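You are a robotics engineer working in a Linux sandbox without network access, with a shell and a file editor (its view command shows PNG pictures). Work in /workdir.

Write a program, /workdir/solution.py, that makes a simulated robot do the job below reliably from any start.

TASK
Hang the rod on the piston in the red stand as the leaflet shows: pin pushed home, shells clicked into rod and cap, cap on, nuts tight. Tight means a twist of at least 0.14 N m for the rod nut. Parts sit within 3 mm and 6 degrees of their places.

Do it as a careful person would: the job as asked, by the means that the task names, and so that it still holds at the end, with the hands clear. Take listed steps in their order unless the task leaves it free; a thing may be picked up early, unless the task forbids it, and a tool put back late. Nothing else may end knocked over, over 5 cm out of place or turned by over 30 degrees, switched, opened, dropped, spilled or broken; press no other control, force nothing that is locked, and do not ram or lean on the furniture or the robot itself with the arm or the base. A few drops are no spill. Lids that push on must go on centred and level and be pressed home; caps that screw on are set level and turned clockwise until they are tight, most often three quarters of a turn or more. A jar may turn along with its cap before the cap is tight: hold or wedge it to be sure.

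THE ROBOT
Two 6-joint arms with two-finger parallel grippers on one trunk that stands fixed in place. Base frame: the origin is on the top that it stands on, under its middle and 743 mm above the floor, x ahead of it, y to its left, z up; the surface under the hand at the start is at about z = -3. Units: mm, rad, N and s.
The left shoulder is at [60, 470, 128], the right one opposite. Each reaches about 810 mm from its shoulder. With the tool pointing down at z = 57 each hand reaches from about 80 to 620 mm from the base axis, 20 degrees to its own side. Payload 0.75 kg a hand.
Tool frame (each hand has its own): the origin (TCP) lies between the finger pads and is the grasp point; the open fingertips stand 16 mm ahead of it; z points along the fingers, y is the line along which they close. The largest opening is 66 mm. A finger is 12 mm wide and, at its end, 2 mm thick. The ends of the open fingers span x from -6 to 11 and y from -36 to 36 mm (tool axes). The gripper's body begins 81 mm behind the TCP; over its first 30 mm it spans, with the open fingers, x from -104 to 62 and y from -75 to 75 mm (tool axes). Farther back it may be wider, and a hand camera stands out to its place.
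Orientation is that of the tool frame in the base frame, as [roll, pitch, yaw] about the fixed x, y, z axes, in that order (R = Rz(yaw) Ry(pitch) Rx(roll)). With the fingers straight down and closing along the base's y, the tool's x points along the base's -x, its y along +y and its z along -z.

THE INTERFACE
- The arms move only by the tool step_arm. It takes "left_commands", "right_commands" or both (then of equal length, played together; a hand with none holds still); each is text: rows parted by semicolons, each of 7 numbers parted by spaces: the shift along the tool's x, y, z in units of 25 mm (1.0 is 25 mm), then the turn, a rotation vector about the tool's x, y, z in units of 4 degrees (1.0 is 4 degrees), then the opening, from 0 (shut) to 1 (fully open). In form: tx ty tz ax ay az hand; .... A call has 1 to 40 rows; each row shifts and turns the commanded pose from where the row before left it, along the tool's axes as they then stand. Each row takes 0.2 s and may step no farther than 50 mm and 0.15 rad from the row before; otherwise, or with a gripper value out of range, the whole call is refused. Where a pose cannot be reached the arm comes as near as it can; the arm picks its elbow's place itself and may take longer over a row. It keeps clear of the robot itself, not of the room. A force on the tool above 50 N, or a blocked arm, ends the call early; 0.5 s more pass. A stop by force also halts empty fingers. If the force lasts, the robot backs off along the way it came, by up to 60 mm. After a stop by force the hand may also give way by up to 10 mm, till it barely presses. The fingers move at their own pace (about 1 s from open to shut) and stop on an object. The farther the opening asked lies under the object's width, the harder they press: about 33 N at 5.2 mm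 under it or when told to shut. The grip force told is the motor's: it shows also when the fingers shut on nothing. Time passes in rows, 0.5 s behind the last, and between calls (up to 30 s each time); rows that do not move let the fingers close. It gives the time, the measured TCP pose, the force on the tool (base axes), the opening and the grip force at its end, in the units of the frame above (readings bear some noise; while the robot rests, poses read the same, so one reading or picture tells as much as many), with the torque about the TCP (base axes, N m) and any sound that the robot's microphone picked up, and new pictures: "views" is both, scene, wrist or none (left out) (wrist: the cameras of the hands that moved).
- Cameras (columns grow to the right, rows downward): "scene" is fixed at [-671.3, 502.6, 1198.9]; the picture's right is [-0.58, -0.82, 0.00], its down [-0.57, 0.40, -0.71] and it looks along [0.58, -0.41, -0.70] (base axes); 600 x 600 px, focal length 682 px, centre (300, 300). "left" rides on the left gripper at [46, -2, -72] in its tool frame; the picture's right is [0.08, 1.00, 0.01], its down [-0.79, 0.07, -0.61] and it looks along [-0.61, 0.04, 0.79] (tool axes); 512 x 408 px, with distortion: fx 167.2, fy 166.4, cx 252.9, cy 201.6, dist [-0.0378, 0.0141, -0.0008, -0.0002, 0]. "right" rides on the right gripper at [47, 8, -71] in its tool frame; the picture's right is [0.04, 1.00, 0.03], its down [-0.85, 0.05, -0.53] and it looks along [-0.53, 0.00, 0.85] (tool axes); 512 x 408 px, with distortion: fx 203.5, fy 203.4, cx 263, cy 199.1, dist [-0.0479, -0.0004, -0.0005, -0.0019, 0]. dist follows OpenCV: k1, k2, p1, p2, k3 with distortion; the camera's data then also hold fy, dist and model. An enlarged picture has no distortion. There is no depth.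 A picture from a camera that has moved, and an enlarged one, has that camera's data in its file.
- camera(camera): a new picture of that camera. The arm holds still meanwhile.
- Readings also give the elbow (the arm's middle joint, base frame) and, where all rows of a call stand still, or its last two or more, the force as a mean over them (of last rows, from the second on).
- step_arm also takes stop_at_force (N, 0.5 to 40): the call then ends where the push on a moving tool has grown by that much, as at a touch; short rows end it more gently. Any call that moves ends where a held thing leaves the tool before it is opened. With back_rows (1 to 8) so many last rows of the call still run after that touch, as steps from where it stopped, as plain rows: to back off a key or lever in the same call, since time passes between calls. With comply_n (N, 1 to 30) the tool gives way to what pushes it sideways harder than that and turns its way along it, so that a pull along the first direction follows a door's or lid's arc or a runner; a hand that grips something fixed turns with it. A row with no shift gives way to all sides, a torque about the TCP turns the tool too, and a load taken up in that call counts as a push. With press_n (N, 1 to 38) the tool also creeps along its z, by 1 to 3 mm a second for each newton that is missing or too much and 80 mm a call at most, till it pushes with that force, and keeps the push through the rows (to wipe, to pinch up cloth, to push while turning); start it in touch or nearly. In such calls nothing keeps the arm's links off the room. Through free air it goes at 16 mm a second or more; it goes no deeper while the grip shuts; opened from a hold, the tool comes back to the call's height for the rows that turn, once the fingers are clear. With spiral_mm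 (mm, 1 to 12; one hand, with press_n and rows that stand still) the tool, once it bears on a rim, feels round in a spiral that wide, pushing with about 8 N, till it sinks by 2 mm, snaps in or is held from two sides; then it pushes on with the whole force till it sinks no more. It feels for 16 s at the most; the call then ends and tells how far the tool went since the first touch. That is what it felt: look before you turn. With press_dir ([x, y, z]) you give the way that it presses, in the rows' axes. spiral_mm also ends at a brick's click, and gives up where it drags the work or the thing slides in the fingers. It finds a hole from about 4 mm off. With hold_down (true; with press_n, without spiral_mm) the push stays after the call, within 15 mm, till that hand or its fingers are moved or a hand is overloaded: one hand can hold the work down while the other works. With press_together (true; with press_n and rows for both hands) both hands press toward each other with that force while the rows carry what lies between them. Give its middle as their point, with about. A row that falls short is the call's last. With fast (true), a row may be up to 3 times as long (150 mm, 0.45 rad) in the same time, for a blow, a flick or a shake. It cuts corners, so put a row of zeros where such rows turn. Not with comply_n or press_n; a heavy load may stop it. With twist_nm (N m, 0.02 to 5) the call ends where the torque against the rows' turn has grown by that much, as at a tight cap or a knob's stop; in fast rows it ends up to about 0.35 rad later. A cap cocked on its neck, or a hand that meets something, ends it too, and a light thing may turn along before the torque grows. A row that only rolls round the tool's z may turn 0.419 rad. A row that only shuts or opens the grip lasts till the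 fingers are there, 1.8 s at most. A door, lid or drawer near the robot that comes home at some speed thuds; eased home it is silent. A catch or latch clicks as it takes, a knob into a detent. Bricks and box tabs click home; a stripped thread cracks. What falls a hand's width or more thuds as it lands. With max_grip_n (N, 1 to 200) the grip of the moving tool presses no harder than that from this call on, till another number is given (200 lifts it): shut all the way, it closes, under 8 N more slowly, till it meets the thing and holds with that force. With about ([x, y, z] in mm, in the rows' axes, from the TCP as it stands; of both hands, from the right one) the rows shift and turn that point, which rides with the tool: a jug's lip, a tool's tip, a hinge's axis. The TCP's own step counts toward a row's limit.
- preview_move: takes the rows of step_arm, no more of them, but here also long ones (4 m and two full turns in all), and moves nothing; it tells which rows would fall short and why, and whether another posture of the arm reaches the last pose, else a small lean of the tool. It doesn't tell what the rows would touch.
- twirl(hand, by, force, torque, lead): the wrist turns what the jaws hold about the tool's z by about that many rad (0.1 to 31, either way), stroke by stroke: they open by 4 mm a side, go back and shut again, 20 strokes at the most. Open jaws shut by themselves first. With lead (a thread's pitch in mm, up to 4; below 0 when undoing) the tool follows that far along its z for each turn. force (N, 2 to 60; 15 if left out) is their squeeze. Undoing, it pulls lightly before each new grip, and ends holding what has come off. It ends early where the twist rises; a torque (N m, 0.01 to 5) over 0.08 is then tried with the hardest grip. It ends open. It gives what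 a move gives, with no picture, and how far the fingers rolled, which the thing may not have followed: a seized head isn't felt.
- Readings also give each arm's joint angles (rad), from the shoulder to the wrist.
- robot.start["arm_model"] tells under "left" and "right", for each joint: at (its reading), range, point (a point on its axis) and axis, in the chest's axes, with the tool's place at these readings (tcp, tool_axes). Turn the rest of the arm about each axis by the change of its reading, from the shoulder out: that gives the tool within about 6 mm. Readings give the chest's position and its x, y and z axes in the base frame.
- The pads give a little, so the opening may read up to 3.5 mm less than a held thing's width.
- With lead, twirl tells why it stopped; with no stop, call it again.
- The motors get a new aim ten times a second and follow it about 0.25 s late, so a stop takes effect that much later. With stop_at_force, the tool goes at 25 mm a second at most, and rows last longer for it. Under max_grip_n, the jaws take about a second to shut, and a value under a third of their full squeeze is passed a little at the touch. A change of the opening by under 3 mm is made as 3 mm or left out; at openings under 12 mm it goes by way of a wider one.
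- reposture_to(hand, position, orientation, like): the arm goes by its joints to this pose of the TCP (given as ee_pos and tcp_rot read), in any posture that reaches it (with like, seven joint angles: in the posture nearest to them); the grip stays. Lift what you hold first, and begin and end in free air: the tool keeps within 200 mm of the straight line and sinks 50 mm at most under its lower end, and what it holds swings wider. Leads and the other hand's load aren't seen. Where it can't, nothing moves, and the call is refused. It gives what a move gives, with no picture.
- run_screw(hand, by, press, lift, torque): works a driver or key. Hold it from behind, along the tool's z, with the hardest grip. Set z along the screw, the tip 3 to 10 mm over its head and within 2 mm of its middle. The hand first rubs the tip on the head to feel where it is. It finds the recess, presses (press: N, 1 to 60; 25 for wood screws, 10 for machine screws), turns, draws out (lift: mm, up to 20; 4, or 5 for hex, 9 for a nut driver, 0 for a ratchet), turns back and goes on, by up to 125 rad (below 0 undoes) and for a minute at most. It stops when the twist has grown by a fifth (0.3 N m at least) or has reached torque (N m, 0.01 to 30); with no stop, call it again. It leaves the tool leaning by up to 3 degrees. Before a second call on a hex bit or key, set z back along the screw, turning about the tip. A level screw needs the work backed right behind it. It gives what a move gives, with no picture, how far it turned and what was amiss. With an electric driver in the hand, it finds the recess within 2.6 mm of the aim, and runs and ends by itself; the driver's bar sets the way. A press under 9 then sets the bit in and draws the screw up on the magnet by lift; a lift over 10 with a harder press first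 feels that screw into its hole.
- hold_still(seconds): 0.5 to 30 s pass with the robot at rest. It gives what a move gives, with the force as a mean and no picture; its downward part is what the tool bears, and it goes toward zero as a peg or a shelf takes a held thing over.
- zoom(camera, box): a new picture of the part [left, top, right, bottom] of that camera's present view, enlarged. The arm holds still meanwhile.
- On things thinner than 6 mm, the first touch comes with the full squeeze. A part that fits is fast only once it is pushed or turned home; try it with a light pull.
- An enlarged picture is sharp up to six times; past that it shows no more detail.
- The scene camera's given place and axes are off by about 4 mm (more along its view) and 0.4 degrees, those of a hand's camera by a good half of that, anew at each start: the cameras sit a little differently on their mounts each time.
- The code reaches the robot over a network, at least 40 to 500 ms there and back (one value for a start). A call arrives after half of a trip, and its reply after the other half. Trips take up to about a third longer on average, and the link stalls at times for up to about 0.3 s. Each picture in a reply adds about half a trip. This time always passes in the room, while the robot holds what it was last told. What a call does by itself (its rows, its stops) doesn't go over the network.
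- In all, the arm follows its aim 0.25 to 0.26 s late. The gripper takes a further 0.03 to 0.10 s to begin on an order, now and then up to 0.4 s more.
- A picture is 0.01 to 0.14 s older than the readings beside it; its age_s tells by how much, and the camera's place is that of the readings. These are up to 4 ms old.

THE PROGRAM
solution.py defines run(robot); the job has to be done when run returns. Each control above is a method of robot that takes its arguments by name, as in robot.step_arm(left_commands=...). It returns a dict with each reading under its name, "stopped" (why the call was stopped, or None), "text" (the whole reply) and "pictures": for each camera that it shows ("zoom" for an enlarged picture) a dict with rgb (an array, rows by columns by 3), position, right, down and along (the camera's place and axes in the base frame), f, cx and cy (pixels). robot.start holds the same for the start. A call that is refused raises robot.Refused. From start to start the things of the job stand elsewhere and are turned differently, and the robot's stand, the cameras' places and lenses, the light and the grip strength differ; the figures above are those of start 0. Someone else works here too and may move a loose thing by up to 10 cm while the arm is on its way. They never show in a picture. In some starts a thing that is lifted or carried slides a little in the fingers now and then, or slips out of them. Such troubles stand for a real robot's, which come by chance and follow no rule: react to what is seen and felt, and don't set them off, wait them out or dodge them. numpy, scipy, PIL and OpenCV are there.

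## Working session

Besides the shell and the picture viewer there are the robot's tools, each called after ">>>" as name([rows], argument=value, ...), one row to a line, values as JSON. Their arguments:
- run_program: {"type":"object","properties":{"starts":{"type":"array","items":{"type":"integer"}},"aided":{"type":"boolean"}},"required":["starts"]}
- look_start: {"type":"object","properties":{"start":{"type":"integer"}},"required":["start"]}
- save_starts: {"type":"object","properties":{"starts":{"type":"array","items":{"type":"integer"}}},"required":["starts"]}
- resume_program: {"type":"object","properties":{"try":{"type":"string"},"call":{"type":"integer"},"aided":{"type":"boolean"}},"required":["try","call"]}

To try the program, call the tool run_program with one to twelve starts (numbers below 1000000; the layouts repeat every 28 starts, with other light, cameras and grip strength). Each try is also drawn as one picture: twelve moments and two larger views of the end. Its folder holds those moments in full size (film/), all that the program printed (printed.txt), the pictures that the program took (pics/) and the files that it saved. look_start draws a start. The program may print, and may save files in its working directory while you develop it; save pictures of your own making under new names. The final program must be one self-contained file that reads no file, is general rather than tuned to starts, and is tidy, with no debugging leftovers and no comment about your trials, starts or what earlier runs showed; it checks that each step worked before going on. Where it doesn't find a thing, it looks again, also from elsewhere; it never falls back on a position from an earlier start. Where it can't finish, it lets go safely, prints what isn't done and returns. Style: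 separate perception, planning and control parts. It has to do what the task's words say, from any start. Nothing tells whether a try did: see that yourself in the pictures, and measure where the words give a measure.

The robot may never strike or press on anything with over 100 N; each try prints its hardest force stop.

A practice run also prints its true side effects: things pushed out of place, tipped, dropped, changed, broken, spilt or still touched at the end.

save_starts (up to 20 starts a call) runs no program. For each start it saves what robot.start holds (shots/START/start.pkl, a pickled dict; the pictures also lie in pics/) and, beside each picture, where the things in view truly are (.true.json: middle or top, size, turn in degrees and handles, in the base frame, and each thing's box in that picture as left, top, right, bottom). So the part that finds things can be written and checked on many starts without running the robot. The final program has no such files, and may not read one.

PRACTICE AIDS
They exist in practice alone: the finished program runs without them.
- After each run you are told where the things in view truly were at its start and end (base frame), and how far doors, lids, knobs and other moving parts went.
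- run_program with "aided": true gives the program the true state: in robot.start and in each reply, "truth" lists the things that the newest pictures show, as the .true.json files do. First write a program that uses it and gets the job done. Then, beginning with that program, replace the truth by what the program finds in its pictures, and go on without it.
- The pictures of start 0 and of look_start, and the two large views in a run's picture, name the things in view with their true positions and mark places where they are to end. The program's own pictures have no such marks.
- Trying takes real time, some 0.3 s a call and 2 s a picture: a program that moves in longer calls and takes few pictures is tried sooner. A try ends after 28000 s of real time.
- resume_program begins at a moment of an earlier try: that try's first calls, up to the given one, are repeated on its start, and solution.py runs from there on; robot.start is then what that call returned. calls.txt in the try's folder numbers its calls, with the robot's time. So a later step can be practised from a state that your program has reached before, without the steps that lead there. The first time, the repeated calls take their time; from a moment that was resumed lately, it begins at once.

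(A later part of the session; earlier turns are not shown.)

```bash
            T, points, axes = arm.kin.chain(arm.q + arm.cal.error(arm.q))
            bodies += [(FINGERS[side], T @ shift(side * arm.width / 2 * EY)) for side in (-1, 1)]
            bodies += [(LINK, frame(points[i + 1] - points[i], axes[1], points[i])) for i in (1, 2)]
            if arm is not looker:
                bodies += [(PALM, T), (HAND_CAMERA, arm.camera())]
        return bodies

    def aimed(self, arm, T=None):
        """The whole view of a hand's camera, or of the scene camera, without a new picture."""
        view = copy.copy(arm.lens if arm else self.scene)
        view.T = T if T is not None else arm.camera() if arm else self.scene.T
        return view

    def picture(self, arm, points=None):
        """A new view from a hand's camera, or from the scene camera, enlarged round some points."""
        camera, whole = arm.hand if arm else 'scene', self.aimed(arm)
        if points is None:
            view = View(self.link.call('camera', camera=camera)['pictures'][camera], whole.T)
        else:
            view = View(self.link.call('zoom', camera=camera, box=whole.box(points))['pictures']['zoom'], whole.T)
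        view.blockers = self.blockers(arm)
        return view

    def take_bearings(self, arm):
        """Improves an arm's calibration by what its camera sees of the bench."""
        view = self.picture(arm)
        information = self.bench.locate(view, 12)
        if information is not None:
            arm.cal.learn(arm.cal.camera_misfit(arm.q, view.T, information))

    def rise(self, arm):
        """Lifts a hand straight up to where nothing on the bench can be in its way."""
        T = arm.pose()
        for lean in np.arange(0, 60, 10) * DEG:
            heading = rot(2, arm.q[0])
            up = pose(heading @ rot(1, -lean) @ heading.T @ T[:3, :3], [*T[:2, 3], max(T[2, 3], self.SAFE_HEIGHT)])
            if arm.cal.reading(up) is not None:
                return arm.follow(eased([arm.q, arm.cal.reading(up)]))
        raise Failed(f'the {arm.hand} arm cannot rise')

    def find_fingertips(self, arm):
        """Learns how the camera sits on the hand from where it sees the fingers."""
        for width in (25, MAX_WIDTH):
            arm.set_fingers(width)
            fingers = Shape(*[finger_solid(side, arm.width) for side in (-1, 1)])
            view = self.picture(arm, apply(arm.pose(), corners((-15, -width / 2 - 14, 0), (15, width / 2 + 14, 20))))
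            view.T, view.blockers = arm.cal.seat(), []
            fit = Fit(fingers, [view], np.eye(4), [2, 2, 2.5, 0.004, 0.004, 0.004], 0.05, TIP)
            if fit.score > 0.2:
                arm.cal.learn(arm.cal.fingertip_misfit(apply(inv(view.T) @ fit.T, TIP)))

    def survey_poses(self, arm):
        inward = -np.sign(arm.kin.shoulder[1])
        for bearing, distance, lean, side, roll in self.SURVEY:
            heading = rot(2, inward * bearing * DEG)
            R = heading @ rot(1, np.pi - lean * DEG) @ rot(0, inward * side * DEG) @ rot(2, inward * roll * DEG)
            q = arm.kin.ik(pose(R, [*(arm.kin.shoulder + distance * heading[:, 0])[:2], self.SAFE_HEIGHT + 10]))
            if arm.kin.within_limits(q):
                yield q

    def survey(self, arm):
        """Shows the bench to a hand's camera from several poses. Returns (joints, view, information) for each."""
        rough, sightings = copy.copy(arm.cal), []
        for i, q in enumerate(self.survey_poses(arm)):
            arm.follow(eased([arm.q, q]))
            if i == 1:
                self.find_fingertips(arm)
            view = self.picture(arm)
            view.T = rough.tool(arm.q) @ rough.seat()
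            information = self.bench.locate(view, 50 if sightings else 100)
            if information is not None and rough.learn(rough.camera_misfit(arm.q, view.T, information / 5)):
                sightings.append((arm.q, view, information))
                self.bench.views.append(view)
        arm.follow(eased([arm.q, arm.home]))
        if len(sightings) < 3:
            raise Failed(f'the {arm.hand} camera does not find itself on the bench')
        return sightings

    def calibrate(self):
        """Maps the bench and learns the arms' errors on it."""
        for arm in self.arms:
            self.rise(arm)
            arm.follow(eased([arm.q, arm.home + [0.5 * np.sign(arm.kin.shoulder[1]), 0, 0, 0, 0, 0]]))
        self.bench.z = -5.
        for x, y in itertools.product((90, 370), (-370, -70, 230)):
            self.bench.views.append(self.picture(None, corners((x - 140, y - 150, 0), (x + 140, y + 150, 0))))
        tiles = len(self.bench.views)
        self.bench.redraw()
        sightings = {arm.cal: self.survey(arm) for arm in self.arms}
        for _ in range(2):
            self.bench.adjust(tiles)
        tie_bench_to_arms(self.bench, sightings)
        self.bench.redraw()
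        self.scene.T = self.bench.views[0].T

    def viewpoints(self, arm, point, toward, distance):
        """Reachable (cost, joints) from which a hand's camera faces a point from about one direction."""
        random, space = np.random.default_rng(int(self.link.readings['t'])), self.space(arm, MAX_WIDTH)
        aim = inv(arm.cal.seat() @ frame(arm.lens.rays([arm.lens.K[0, 2], 120]), EY))
        options = []
        for _ in range(400):
            direction = unit(unit(toward) + random.standard_normal(3) * random.uniform(0, 0.45))
            further = random.uniform(1, 1.7)
            camera = frame(-direction, random.standard_normal(3), point + direction * distance * further)
            q = arm.cal.reading(camera @ aim)
            if q is not None:
                options.append((3 * norm(direction - unit(toward)) + further + space.strain(q)
                                + 0.1 * np.abs(q - arm.q).sum(), q))
        options.sort(key=lambda option: option[0])
        return itertools.islice((option for option in options if space.clearance(option[1]) > 22), 10)

    def face(self, arms, part, toward, distance=170, point=None):
        """Brings one of these hands' cameras to where it sees a part well. Returns that arm, or None."""
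        point = part.middle() if point is None else point
        options = []
        for arm in arms:
            others = [body for body in self.blockers(arm) if body[0] not in (*FINGERS.values(), LINK)
                      or norm(body[1][:3, 3] - self.other(arm).pose()[:3, 3]) < 40]
            for cost, q in self.viewpoints(arm, point, toward, distance):
                T = arm.cal.tool(q)
                view = self.aimed(arm, T @ arm.cal.seat())
                view.blockers = others + [(FINGERS[side], T @ shift(side * MAX_WIDTH / 2 * EY)) for side in (-1, 1)]
                seen = apply(part.T, part.shape.seen(view, part.T, 2000)[0])
                options.append((cost - 3 * np.log(1 + np.sum(norm(seen - point) < distance / 3)), arm, q))
        if not options:
            return None
        _, arm, q = min(options, key=lambda option: option[0])
        self.travel(arm, q)
        arm.set_fingers(MAX_WIDTH)
        return arm
E
cat > dev/dbg.py <<'E'
"""development hooks: logs, overlays, checkpoints"""
import sys,os,time,pickle,glob,functools,traceback
import lib
from lib import *
np.set_printoptions(precision=2,suppress=True,linewidth=200)
S=dict(n=0,calls=0,t=0,out=None,quiet=0,truth={})
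def log(*a): print('[%d %.0fs c%.0f]'%(S['calls'],S['t'],time.process_time()),*[' '.join(str(x).split()) if isinstance(x,np.ndarray) else ('%.2f'%x if isinstance(x,float) else x) for x in a],file=S['out'] or sys.stdout)
def tw(T): return untwist(T)*[1,1,1,57.3,57.3,57.3]
def overlay(f,s=1.):
    ims=[]
    for e in f.searches:
        v=f.views[e.index];im=cv2.resize((255*(v.rgb/255.)**.7).astype(np.uint8),None,fx=s,fy=s,interpolation=cv2.INTER_CUBIC)
        for (u,w),n,o in zip((e.uv+.5)*s-.5,e.normals,getattr(e,'found',e.length*0)/np.maximum(e.length,1e-3)):
            cv2.line(im,(int((u-1.5*n[1])*16),int((w+1.5*n[0])*16)),(int((u+1.5*n[1])*16),int((w-1.5*n[0])*16)),(0,255,0) if o>.4 else (255,0,255),1,cv2.LINE_AA,4)
        ims.append(im)
    ims+=[v.rgb for i,v in enumerate(f.views) if i not in [e.index for e in f.searches]]
    return np.hstack([cv2.resize(i,(i.shape[1]*410//i.shape[0],410),interpolation=cv2.INTER_AREA) for i in ims[:4]])
class Rec:
    def __init__(s,robot): s.robot=robot;s.start=robot.start;s.Refused=robot.Refused;s.f=open('log.pkl','wb');s.put('start',{},robot.start)
    def __getstate__(s): return {}
    def __setstate__(s,d): pass
    def put(s,n,k,r):
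        pickle.dump((n,S['calls'],k,{a:b for a,b in r.items() if a!='pictures'}),s.f);s.f.flush();S['t']=r.get('t',S['t'])
        if r.get('pictures') and r.get('truth'): S['seen']=r['truth']
        x=[l for l in r['text'].split('\n') if not l.startswith(('left_','right_','chest','t:','picture','saved')) and 'joints allow' not in l and l.strip()]
        if x and n not in('start','zoom','camera'): log('  >>',n,' | '.join(x)[:300])
    def __getattr__(s,n):
        def f(**k):
            S['calls']+=1;r=getattr(s.robot,n)(**k);s.put(n,k,r);return r
        return f
def wrap_(cls,name,after):
    f=getattr(cls,name)
    @functools.wraps(f)
    def g(self,*a,**k):
        c=S['calls'];r=f(self,*a,**k);after(self,r,S['calls']-c,*a,**k);return r
    setattr(cls,name,g)
def fit_after(f,r,n,*a,**k):
    if S['quiet']: return
    S['n']+=1;who=sys._getframe(2).f_code.co_name;c=S.get('cell');nm=[p.name for p in ([c.kit.stand,*c.kit.loose,*c.furniture] if c else []) if p.shape is f.shape]
    log('fit%d'%S['n'],who,*nm,'sc',float(f.score),[e.count for e in f.searches],f.x[:6]*[1,1,1,57.3,57.3,57.3],'sl',np.array([norm(f.slides[e.index])*e.pixel for e in f.searches]),*(['k',float(f.size)] if abs(f.size-1)>1e-3 else []))
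    if S['out'] and f.views: cv2.imwrite('fit%03d.jpg'%S['n'],overlay(f)[...,::-1])
def install():
    wrap_(Fit,'__init__',fit_after)
    wrap_(Arm,'settle',lambda a,r,n,T,point=TIP,*x,**k:log('settle',a.hand,n,'err',apply(a.pose(),point)-apply(T,point),'deg',gap(a.pose(),T)[1]*57.3))
    wrap_(Arm,'push',lambda a,r,n,T,d,f,point=TIP,*x,**k:log('push',a.hand,n,'missing',float(r),'err',apply(a.pose(),point)-apply(T,point),'deg',gap(a.pose(),T)[1]*57.3,'F',a.link.readings[a.hand+'_wrist_force']))
    wrap_(Calibration,'learn',lambda c,r,n,m:r or log('cal rejected',c.kin.hand,m(c.x)))
    wrap_(Cell,'travel',lambda c,r,n,a,q:n and log('travel',a.hand,a.q,a.pose()[:3,3].round()))
def begin(robot):
    S['out']=open('out.txt','w',buffering=1);install();return Rec(robot)
def save(obj,name):
    for v in S['cell'].bench.views: v.cache.clear()
    pickle.dump((obj,S['calls'],S['t'],S['n']),open('ck_%s.pkl'%name,'wb'));log('CHECKPOINT',name,'call',S['calls'])
E
cat > dev/e4.py <<'E'
from dbg import *
def run(robot):
    robot=begin(robot);c=S['cell']=Cell(robot)
    c.calibrate();log('z',c.bench.z,len(c.bench.views))
    for a in c.arms: log(a.hand,a.cal.x)
    c.picture(None);c.truth=S['seen'];save(c,'cal')
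E
bash dev/build.sh dev/e4.py; cd dev; time python3 -c "
import dbg;from lib import *
k=Kit();print([(p.name,len(p.shape.edges),len(p.outline)) for p in k.loose+[k.stand]])"
```

```text
[('rod', 2915, 162), ('pin', 2376, 63), ('cap', 1475, 79), ('shell', 700, 36), ('shell', 700, 36), ('nut', 516, 14), ('nut', 516, 14), ('stand', 5692, 658)]
real	0m0.718s
user	0m0.630s
sys	0m0.099s
```

>>> run_program(starts=[4,9,1], aided=true)

```text
start 4: the program ran to its end; ended at 161 s after 51 calls; force stops 0; side effects: none; picture: runs/012_start4/film.png
truly, at the start (base frame, mm): studded rod middle [174.0, 174.0, 10.0], turned 167.0 degrees; wrist pin middle [183.0, 309.0, 21.0], turned -92.0 degrees; rod cap middle [302.0, 42.0, 15.0], turned -147.0 degrees; bearing shell middle [180.0, -243.0, 11.0], turned 28.0 degrees; bearing shell middle [172.0, -330.0, 11.0], turned -123.0 degrees; rod nut middle [347.0, -216.0, 5.0], turned 68.0 degrees; rod nut middle [244.0, -318.0, 5.0], turned 40.0 degrees; bare piston middle [181.0, -12.0, 38.0], turned 178.0 degrees; leaflet middle [495.0, 219.0, 133.0], turned -91.0 degrees
truly, at the end (base frame, mm): studded rod middle [174.0, 174.0, 10.0], turned 167.0 degrees; wrist pin middle [183.0, 309.0, 21.0], turned -92.0 degrees; rod cap middle [302.0, 42.0, 15.0], turned -147.0 degrees; bearing shell middle [180.0, -243.0, 11.0], turned 28.0 degrees; bearing shell middle [172.0, -330.0, 11.0], turned -123.0 degrees; rod nut middle [347.0, -216.0, 5.0], turned 68.0 degrees; rod nut middle [244.0, -318.0, 5.0], turned 40.0 degrees; leaflet middle [495.0, 219.0, 133.0], turned -91.0 degrees

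start 9: the program ran to its end; ended at 147 s after 51 calls; force stops 0; side effects: none; picture: runs/012_start9/film.png
truly, at the start (base frame, mm): studded rod middle [119.0, 185.0, 8.0], turned -176.0 degrees; wrist pin middle [148.0, 306.0, 19.0], turned -93.0 degrees; rod cap middle [277.0, 133.0, 12.0], turned -156.0 degrees; bearing shell middle [107.0, 89.0, 8.0], turned 172.0 degrees; bearing shell middle [225.0, -81.0, 6.0], turned -11.0 degrees; rod nut middle [274.0, -172.0, 3.0], turned -53.0 degrees; rod nut middle [40.0, -234.0, 3.0], turned 138.0 degrees; leaflet middle [486.0, 165.0, 119.0], turned -86.0 degrees; bare piston middle [140.0, -14.0, 37.0], turned 177.0 degrees
truly, at the end (base frame, mm): studded rod middle [119.0, 185.0, 8.0], turned -176.0 degrees; wrist pin middle [148.0, 306.0, 19.0], turned -93.0 degrees; rod cap middle [277.0, 133.0, 12.0], turned -156.0 degrees; bearing shell middle [107.0, 89.0, 8.0], turned 172.0 degrees; bearing shell middle [225.0, -81.0, 6.0], turned -11.0 degrees; rod nut middle [274.0, -172.0, 3.0], turned -53.0 degrees; rod nut middle [40.0, -234.0, 3.0], turned 138.0 degrees

start 1: the program ran to its end; ended at 140 s after 51 calls; force stops 0; side effects: none; picture: runs/012_start1/film.png
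truly, at the start (base frame, mm): studded rod middle [399.0, -150.0, 6.0], turned -12.0 degrees; wrist pin middle [382.0, -251.0, 18.0], turned 89.0 degrees; rod cap middle [528.0, 372.0, 11.0], turned 177.0 degrees; bearing shell middle [484.0, 234.0, 7.0], turned 135.0 degrees; bearing shell middle [398.0, 317.0, 7.0], turned 178.0 degrees; rod nut middle [529.0, 126.0, 1.0], turned -134.0 degrees; rod nut middle [273.0, 130.0, 1.0], turned 61.0 degrees; leaflet middle [176.0, -106.0, 125.0], turned 90.0 degrees; bare piston middle [377.0, 69.0, 36.0], turned -1.0 degrees
truly, at the end (base frame, mm): studded rod middle [399.0, -150.0, 6.0], turned -12.0 degrees; wrist pin middle [382.0, -251.0, 18.0], turned 89.0 degrees; rod cap middle [528.0, 372.0, 11.0], turned 177.0 degrees; bearing shell middle [484.0, 234.0, 7.0], turned 135.0 degrees; bearing shell middle [398.0, 317.0, 7.0], turned 178.0 degrees; rod nut middle [529.0, 126.0, 1.0], turned -134.0 degrees; rod nut middle [273.0, 130.0, 1.0], turned 61.0 degrees
```

```bash
cd /workdir && ls && wc -l src/*.py dev/*.py
```

```text
dev
pics
runs
shots
solution.py
src
start0
view
   100 src/00_head.py
   228 src/10_view.py
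   110 src/11_shapes.py
   121 src/12_edges.py
   139 src/13_parts.py
    83 src/20_kinematics.py
    85 src/21_calibration.py
   174 src/22_space.py
    46 src/23_grasps.py
    88 src/30_arm.py
    87 src/31_hand.py
   182 src/32_cell.py
    28 dev/col0.py
    52 dev/dbg.py
    45 dev/dims.py
    15 dev/e1.py
    54 dev/e2.py
    66 dev/e3.py
     6 dev/e4.py
    32 dev/fing.py
    76 dev/kin0.py
  1465 dev/lib.py
    57 dev/loc0.py
    25 dev/models0.py
    14 dev/mont.py
    18 dev/ov.py
    20 dev/rect.py
    12 dev/t1.py
    11 dev/t2.py
    20 dev/t3.py
    26 dev/t4.py
    32 dev/t5.py
    42 dev/t6.py
     5 dev/v1.py
  3564 total
```

```bash
cd /workdir && cat src/00_head.py src/10_view.py src/11_shapes.py
```

```text
"""Hangs a connecting rod on a piston: rod, pin, shells, cap and nuts.

PERCEPTION  locates the cameras on the bench's own speckle and fits edge models of the parts.
PLANNING    holds the arms' kinematics, their calibration, clearances and the choice of grasps.
CONTROL     drives the soft joints and carries out the leaflet's steps, checking each one.

Lengths are in mm and angles in rad. Poses are 4 x 4 matrices in the base frame.
"""
import copy
import itertools
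from collections import namedtuple

import cv2
import numpy as np
from scipy.optimize import least_squares
from scipy.spatial import ConvexHull
from scipy.spatial.distance import cdist
from scipy.spatial.transform import Rotation

HANDS = ('left', 'right')
EX, EY, EZ = np.eye(3)
DEG = np.pi / 180
MAX_WIDTH = 66.5


class Failed(Exception):
    """A step did not work out."""


def rot(axis, angle):
    """Rotation matrix about the x (0), y (1) or z (2) axis."""
    c, s = np.cos(angle), np.sin(angle)
    i, j = (axis + 1) % 3, (axis + 2) % 3
    R = np.eye(3)
    R[i, i], R[i, j], R[j, i], R[j, j] = c, -s, s, c
    return R


def pose(R=None, p=(0, 0, 0)):
    T = np.eye(4)
    if R is not None:
        T[:3, :3] = R
    T[:3, 3] = p
    return T


def shift(p):
    return pose(None, p)


def turn(axis, angle):
    return pose(rot(axis, angle))


def inv(T):
    return pose(T[:3, :3].T, -T[:3, :3].T @ T[:3, 3])


def apply(T, points):
    return np.asarray(points, float) @ T[:3, :3].T + T[:3, 3]


def twist(x):
    """Pose from a shift and a rotation vector."""
    return pose(cv2.Rodrigues(np.array(x[3:6], float))[0], x[:3])


def untwist(T):
    return np.r_[T[:3, 3], Rotation.from_matrix(T[:3, :3]).as_rotvec()]


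def between(A, B, share):
    """The pose part of the way from A to B."""
    return A @ twist(untwist(inv(A) @ B) * share)


def gap(A, B):
    """Distance and angle between two poses."""
    x = untwist(inv(A) @ B)
    return norm(x[:3]), norm(x[3:])


def norm(v):
    return np.linalg.norm(v, axis=-1)


def unit(v):
    v = np.asarray(v, float)
    return v / np.maximum(norm(v), 1e-12)[..., None]


def wrap(angle):
    return (angle + np.pi) % (2 * np.pi) - np.pi


def frame(z, y, p=(0, 0, 0)):
    """Pose with the given z axis and its y axis as near to y as can be."""
    z = unit(z)
    x = unit(np.cross(y, z))
    return pose(np.column_stack([x, np.cross(z, x), z]), p)
# ======================================================================================
# PERCEPTION
# ======================================================================================

class View:
    """A picture as an ideal pinhole camera sees it, with the best known pose of that camera."""

    def __init__(self, picture, T=None):
        self.rgb = picture['rgb']
        self.K = np.array([[picture['f'], 0, picture['cx'] - 0.5],
                           [0, picture.get('fy', picture['f']), picture['cy'] - 0.5], [0, 0, 1]])
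        self.dist = np.array(picture.get('dist', np.zeros(5)), float)
        self.size = self.rgb.shape[1::-1]
        if self.dist.any():
            maps = cv2.initUndistortRectifyMap(self.K, self.dist, None, self.K, self.size, cv2.CV_32F)
            self.rgb = cv2.remap(self.rgb, *maps, cv2.INTER_CUBIC)
        u, _, vt = np.linalg.svd(np.array([picture['right'], picture['down'], picture['along']]).T)
        self.told = pose(u @ vt, picture['position'])
        self.T = self.told if T is None else T
        self.blockers = []
        self.cache = {}

    def project(self, points, T=None):
        local = apply(inv(self.T if T is None else T), points)
        return local[..., :2] / np.maximum(local[..., 2:], 1) * np.diag(self.K)[:2] + self.K[:2, 2]

    def holds(self, uv, margin=0):
        return np.all((uv >= margin) & (uv <= np.array(self.size) - 1 - margin), axis=-1)

    def rays(self, uv):
        """Directions of pixels in the camera's own axes."""
        xy = (np.asarray(uv, float) - self.K[:2, 2]) / np.diag(self.K)[:2]
        return np.concatenate([xy, np.ones_like(xy[..., :1])], axis=-1)

    def hit(self, uv, z, T=None):
        """Where pixels meet the level plane at height z."""
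        T = self.T if T is None else T
        d = self.rays(uv) @ T[:3, :3].T
        return T[:3, 3] + d * (z - T[2, 3]) / np.minimum(d[..., 2:], -1e-3)

    def pixel_size(self, points):
        return np.maximum((points - self.T[:3, 3]) @ self.T[:3, 2], 1) / self.K[0, 0]

    def box(self, points, most=6):
        """Zoom box round some points, in the pixels of the camera's raw picture."""
        size = np.array(self.size)
        uv = np.clip(self.project(points), 0, size)
        uv = cv2.projectPoints(self.rays(uv), np.zeros(3), np.zeros(3), self.K, self.dist)[0][:, 0]
        half = size / 2 * np.clip((np.ptp(uv, axis=0) / size).max(), 1 / most, 0.9)
        middle = np.clip((uv.min(0) + uv.max(0)) / 2, half, size - half)
        return [int(round(v)) for v in (*(middle - half), *(middle + half))]

    def logs(self):
        return np.log(self.rgb.astype(np.float32) + 12)

    def contours(self):
        """Squared colour gradients as doubled-angle vectors; grain alone stays below one."""
        if 'contours' not in self.cache:
            image = blur(np.sqrt(self.rgb + np.float32(10)), 0.8)
            gx, gy = cv2.Sobel(image, -1, 1, 0), cv2.Sobel(image, -1, 0, 1)
            field = blur(np.dstack([(gx * gx - gy * gy).sum(2), 2 * (gx * gy).sum(2)]), 0.6)
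            self.cache['contours'] = field / np.float32(np.clip(12 * np.percentile(norm(field[::4, ::4]), 30), 1, 8))
        return self.cache['contours']

    def slid(self, pixels):
        """This view with all that it expects to see shifted in the picture."""
        view = copy.copy(self)
        view.K = self.K.copy()
        view.K[:2, 2] += pixels
        return view

    def hidden(self, points, owner=None):
        """Which points lie behind other bodies, given as (shape, pose), that stand in this view's way."""
        hidden = np.zeros(len(points), bool)
        eye = self.T[:3, 3]
        sight = unit(points - eye)
        for shape, T in self.blockers:
            near = norm(np.cross(sight, apply(T, shape.middle) - eye)) < norm(shape.high - shape.middle)
            if shape is not owner and near.any():
                hidden[near] |= shape.blocks(apply(inv(T), points[near]), apply(inv(T), eye))
        return hidden


def blur(image, sigma):
    return cv2.GaussianBlur(image.astype(np.float32), (0, 0), sigma)


def grow(mask, radius):
    """Dilates a mask, or erodes it when the radius is negative."""
    kernel = cv2.getStructuringElement(cv2.MORPH_ELLIPSE, (2 * abs(radius) + 1,) * 2)
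    return (cv2.dilate if radius > 0 else cv2.erode)(mask.astype(np.uint8), kernel) > 0


def match_patches(a, b, half, radius, step, least=0.6):
    """Pairs of (column, row) where a patch of image a is found again in image b."""
    full = [cv2.boxFilter((m != 0).astype(np.float32), -1, (2 * half + 1,) * 2) for m in (a, b)]
    wanted = np.zeros(a.shape, bool)
    wanted[half:-half:step, half:-half:step] = True
    wanted &= (full[0] > 0.8) & (full[1] > (0.7 if radius < half else -1))
    wide = half + radius
    padded = np.pad(b, wide)
    pairs = []
    for i, j in np.argwhere(wanted):
        patch = a[i - half:i + half + 1, j - half:j + half + 1]
        if patch.std() < 0.012:
            continue
        score = cv2.matchTemplate(padded[i:i + 2 * wide + 1, j:j + 2 * wide + 1], patch, cv2.TM_CCORR_NORMED)
        _, peak, _, (u, v) = cv2.minMaxLoc(np.where(score < 0.999, score, 0))
        if peak < least or min(u, v) == 0 or max(u, v) == 2 * radius:
            continue
        c = score[v - 1:v + 2, u - 1:u + 2].tolist()
        uu, vv = c[1][0] + c[1][2] - 2 * peak, c[0][1] + c[2][1] - 2 * peak
        uv = (c[0][0] + c[2][2] - c[0][2] - c[2][0]) / 4
        du, dv = (c[1][2] - c[1][0]) / 2, (c[2][1] - c[0][1]) / 2
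        det = uu * vv - uv * uv
        if det > 0.12 * (uu + vv) ** 2:
            pairs.append([j, i, j + u - radius - (vv * du - uv * dv) / det,
                          i + v - radius - (uu * dv - uv * du) / det])
    return np.array(pairs).reshape(-1, 2, 2)


class Bench:
    """A map of the chipped paint on the bench top, 1 mm a pixel, on which cameras find themselves."""

    CORNER = np.array([-100., -620.])
    SIZE = (760, 1240)

    def __init__(self):
        self.z = 0.
        self.views = []
        self.speckle = None

    def points(self, pixels):
        xy = np.asarray(pixels, float) + self.CORNER
        return np.concatenate([xy, np.full_like(xy[..., :1], self.z)], axis=-1)

    def flatten(self, view, image, height=0., T=None):
        """An image of the view as seen from straight above, exact at a height over the bench."""
        plane = np.array([[1, 0, self.CORNER[0]], [0, 1, self.CORNER[1]], [0, 0, self.z + height], [0, 0, 1]])
        H = view.K @ inv(view.T if T is None else T)[:3] @ plane
        return cv2.warpPerspective(image, H, self.SIZE, flags=cv2.INTER_LINEAR | cv2.WARP_INVERSE_MAP)

    def coarseness(self, view, points):
        """How many mm of the bench one pixel of the view covers at these points."""
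        sight = points - view.T[:3, 3]
        ahead = np.maximum(sight @ view.T[:3, 2], 1e-3) / norm(sight)
        return np.where(ahead > 0.45, view.pixel_size(points) * norm(sight) / np.abs(sight[..., 2]), 99)

    def sharpness(self, view):
        """Weight of the view at each pixel of the map; zero where it does not show the bench well."""
        grid = np.stack(np.meshgrid(*[np.arange(4.5, n, 10) for n in self.SIZE]), axis=-1)
        coarse = cv2.resize(self.coarseness(view, self.points(grid)).astype(np.float32), self.SIZE)
        inside = self.flatten(view, np.ones(view.rgb.shape[:2], np.float32)) > 0.99
        return (inside & (coarse < 4)) / (1 + coarse ** 2)

    def pattern(self, view):
        """The view's share of the map: how much bluer each spot is than its surroundings."""
        logs = blur(view.logs(), 0.7)
        tint = self.flatten(view, logs[..., 2] - logs[..., 0])
        light = self.flatten(view, logs[..., 1])
        ok = self.sharpness(view) > 0
        if ok.sum() < 1000:
            return np.zeros_like(tint)
        paint = ok & (tint >= np.percentile(tint[ok], 80))
        ok = grow(ok & (light > np.median(light[paint]) - 0.8) & (tint > np.median(tint[paint]) - 0.7), -3)
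        detail = tint - blur(tint * ok, 6) / (blur(ok, 6) + 1e-3)
        return np.clip(blur(detail * ok, 0.8), -0.15, 0.15) * ok

    def redraw(self):
        """Merges the map's views, trusting each where it agrees with the others."""
        patterns = [self.pattern(v) for v in self.views]
        weights = [self.sharpness(v) * (p != 0) for v, p in zip(self.views, patterns)]
        total = sum(w * p for w, p in zip(weights, patterns))
        for w, p in zip(weights, patterns):
            rest = total - w * p
            agreement = blur(p * rest, 4) / np.sqrt(blur(p * p, 4) * blur(rest * rest, 4) + 1e-10)
            w *= 0.02 + np.clip(2.5 * agreement - 1.25, 0, 1)
        self.speckle = sum(w * p for w, p in zip(weights, patterns)) / (sum(weights) + np.float32(1e-9))

    def locate(self, view, doubt):
        """Corrects the view's pose, which may be off by doubt mm on the bench.

        Returns the square root of the information on that pose, or None without a match.
        """
        before, fit = view.T, None
        stages = [(2, 12, int(doubt / 2) + 1, 11, 5.), (1, 15, 5, 22, 1.5), (1, 13, 2, 15, 0.7)]
        for scale, half, radius, step, tolerance in stages if doubt > 20 else stages[::2]:
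            images = [m[::scale, ::scale] for m in (self.pattern(view), self.speckle)]
            pairs = match_patches(*images, half, radius, step, 0.6 if scale == 1 else 0.45) * scale
            if len(pairs) >= 12:
                agree = cv2.findHomography(pairs[:, 0], pairs[:, 1], cv2.RANSAC, tolerance, maxIters=8000)[1]
                pairs = pairs[agree.ravel() > 0]
            if len(pairs) < 12:
                view.T = before
                return None
            seen, points = view.project(self.points(pairs[:, 0])), self.points(pairs[:, 1])
            noise = np.hypot(0.25, 0.2 / view.pixel_size(points))[:, None]
            fit = least_squares(lambda x: ((view.project(points, view.T @ twist(x)) - seen) / noise).ravel(),
                                np.zeros(6), loss='soft_l1', x_scale=np.repeat([1, 0.005], 3))
            view.T = view.T @ twist(fit.x)
        return np.linalg.cholesky(fit.jac.T @ fit.jac + 1e-6 * np.eye(6)).T

    def adjust(self, fixed):
        """Makes all views agree. The first few share one camera, which may only tilt."""
        patterns = [self.pattern(v) for v in self.views]
        links = []
        for i, j in itertools.combinations(range(len(self.views)), 2):
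            pairs = match_patches(patterns[i], patterns[j], 14, 3, 28, 0.75) if j >= fixed else []
            if len(pairs) >= 4:
                ends = [(self.views[n], self.points(pairs[:, k])) for k, n in enumerate((i, j))]
                noise = 0.1 * np.sqrt(1 + sum(self.coarseness(v, p) ** 2 for v, p in ends))
                links.append((i, j, *[v.project(p) for v, p in ends], noise[:, None]))

        def poses(x):
            eye = shift(self.views[0].T[:3, 3])
            tilt = eye @ twist(np.r_[0, 0, 0, x[:2] * 0.007, 0]) @ inv(eye)
            steps = x[2:].reshape(-1, 6) * np.repeat([3, 0.01], 3)
            return ([tilt @ v.T for v in self.views[:fixed]]
                    + [v.T @ twist(s) for v, s in zip(self.views[fixed:], steps)])

        def residuals(x):
            T, V = poses(x), self.views
            return np.concatenate([x] + [((V[i].hit(a, self.z, T[i]) - V[j].hit(b, self.z, T[j]))[:, :2] / s).ravel()
                                         for i, j, a, b, s in links])

        start = np.zeros(2 + 6 * (len(self.views) - fixed))
        for view, T in zip(self.views, poses(least_squares(residuals, start, loss='soft_l1', max_nfev=20).x)):
            view.T = T
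def arc(radius, start=0, end=360, centre=(0, 0)):
    """Points on a circle between two angles in degrees."""
    n = int(abs(end - start) / (15 if radius < 15 else 7.5))
    angles = np.linspace(start, end, n + 1)[:n if abs(end - start) == 360 else None] * DEG
    return list(radius * np.column_stack([np.cos(angles), np.sin(angles)]) + centre)


def hexagon(radius, centre=(0, 0)):
    return arc(radius, centre=centre)[2::4]


def oblong(u0, u1, v0, v1):
    return [(u0, v0), (u1, v0), (u1, v1), (u0, v1)]


def corners(low, high):
    return np.array(list(itertools.product(*zip(low, high))), float)


def mirrored(half):
    """An outline made of one half and its mirror image."""
    return half + [(-u, v) for u, v in half[::-1] if abs(u) > 1e-6]


def edge_points(a, b, left, right):
    """Rows of (point, direction, the normals of both faces) along an edge."""
    n = int(norm(b - a) / 2.017) + 1
    rows = np.tile([a, unit(b - a), left, right], (n, 1, 1))
    rows[:, 0] += np.outer((np.arange(n) + 0.5) / n, b - a)
    return rows


class Prism:
    """An outline with holes, drawn out along the x (0), y (1) or z (2) axis."""

    def __init__(self, axis, span, *loops):
        self.axes = np.roll(np.eye(3), -1 - axis, axis=0)
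        loops = [np.array(loop, float) for loop in loops]
        self.low, self.high = np.r_[loops[0].min(0), min(span)], np.r_[loops[0].max(0), max(span)]
        inside = np.zeros(((self.high - self.low)[1::-1] * 4).astype(int) + 6, np.uint8)
        cv2.fillPoly(inside, [np.round((loop - self.low[:2]) * 4 + 2).astype(np.int32) for loop in loops], 1)
        self.inside = grow(inside, -2)
        edges = []
        for i, loop in enumerate(loops):
            if (cv2.contourArea(loop.astype(np.float32), True) > 0) != (i == 0):
                loop = loop[::-1]
            below, above = (np.column_stack([loop, np.full(len(loop), z)]) for z in sorted(span))
            sides = unit(np.cross(below - np.roll(below, 1, axis=0), EZ))
            for j in range(len(loop)):
                edges += [edge_points(below[j - 1], below[j], sides[j], -EZ),
                          edge_points(above[j - 1], above[j], sides[j], EZ),
                          edge_points(below[j - 1], above[j - 1], sides[j - 1], sides[j])]
        self.edges = np.concatenate(edges) @ self.axes

    def blocks(self, points, eye):
        """Which points this solid hides from the eye."""
        points, eye = points @ self.axes.T, self.axes @ eye
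        sight = eye - points + 1e-9
        ends = np.stack([self.low + 0.2 - points, self.high - 0.2 - points]) / sight
        enter, leave = np.maximum(ends.min(0).max(1), 0), np.minimum(ends.max(0).min(1), 1)
        hit = enter < leave
        t = np.linspace(enter[hit], leave[hit], 24)[..., None]
        cells = ((points[hit, :2] + t * sight[hit, :2] - self.low[:2]) * 4 + 2.5).astype(int)
        hit[hit] = self.inside[cells[..., 1], cells[..., 0]].any(0)
        return hit


class Hull:
    """The convex solid round some points."""

    def __init__(self, points):
        hull = ConvexHull(points)
        self.planes = hull.equations
        normals = self.planes[:, :3]
        self.edges = np.concatenate([
            edge_points(*hull.points[np.delete(hull.simplices[i], k)], normals[i], normals[j])
            for (i, k), j in np.ndenumerate(hull.neighbors) if i < j and normals[i] @ normals[j] < 0.9999])

    def blocks(self, points, eye):
        near, far = (p @ self.planes[:, :3].T + self.planes[:, 3] + 0.2 for p in (points, eye))
        t = near / (near - far + 1e-9)
        return np.where(near > far, t, 0).max(1, initial=0) < np.where(near > far, 1, t).min(1, initial=1)


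class Shape:
    """Solids that make up one body."""

    def __init__(self, *solids, size=1.):
        self.solids, self.size = solids, size
        self.edges = np.concatenate([s.edges for s in solids])
        self.edges[:, 0] *= size
        self.crease = np.sum(self.edges[:, 2] * self.edges[:, 3], axis=1) < 0.8
        self.boxes = size * np.array([[s.edges[:, 0].min(0), s.edges[:, 0].max(0)] for s in solids])
        self.low, self.high = self.boxes[:, 0].min(0), self.boxes[:, 1].max(0)
        self.corners = corners(self.low, self.high)
        self.middle = (self.low + self.high) / 2

    def blocks(self, points, eye):
        return np.any([s.blocks(points / self.size, eye / self.size) for s in self.solids], axis=0)

    def seen(self, view, T, most=400):
        """The edge points and their directions that a view shows of this body at pose T."""
        eye = apply(inv(T), view.T[:3, 3])
        facing = np.einsum('nij,nj->ni', self.edges[:, 2:], eye - self.edges[:, 0]) > 0
        edges = self.edges[np.where(self.crease, facing.any(1), facing[:, 0] != facing[:, 1])]
        edges = edges[view.holds(view.project(apply(T, edges[:, 0])), 3)]
        edges = edges[::len(edges) // (2 * most) + 1]
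        edges = edges[~self.blocks(edges[:, 0], eye)]
        edges = edges[~view.hidden(apply(T, edges[:, 0]), self)]
        return edges[:, 0], edges[:, 1]
```

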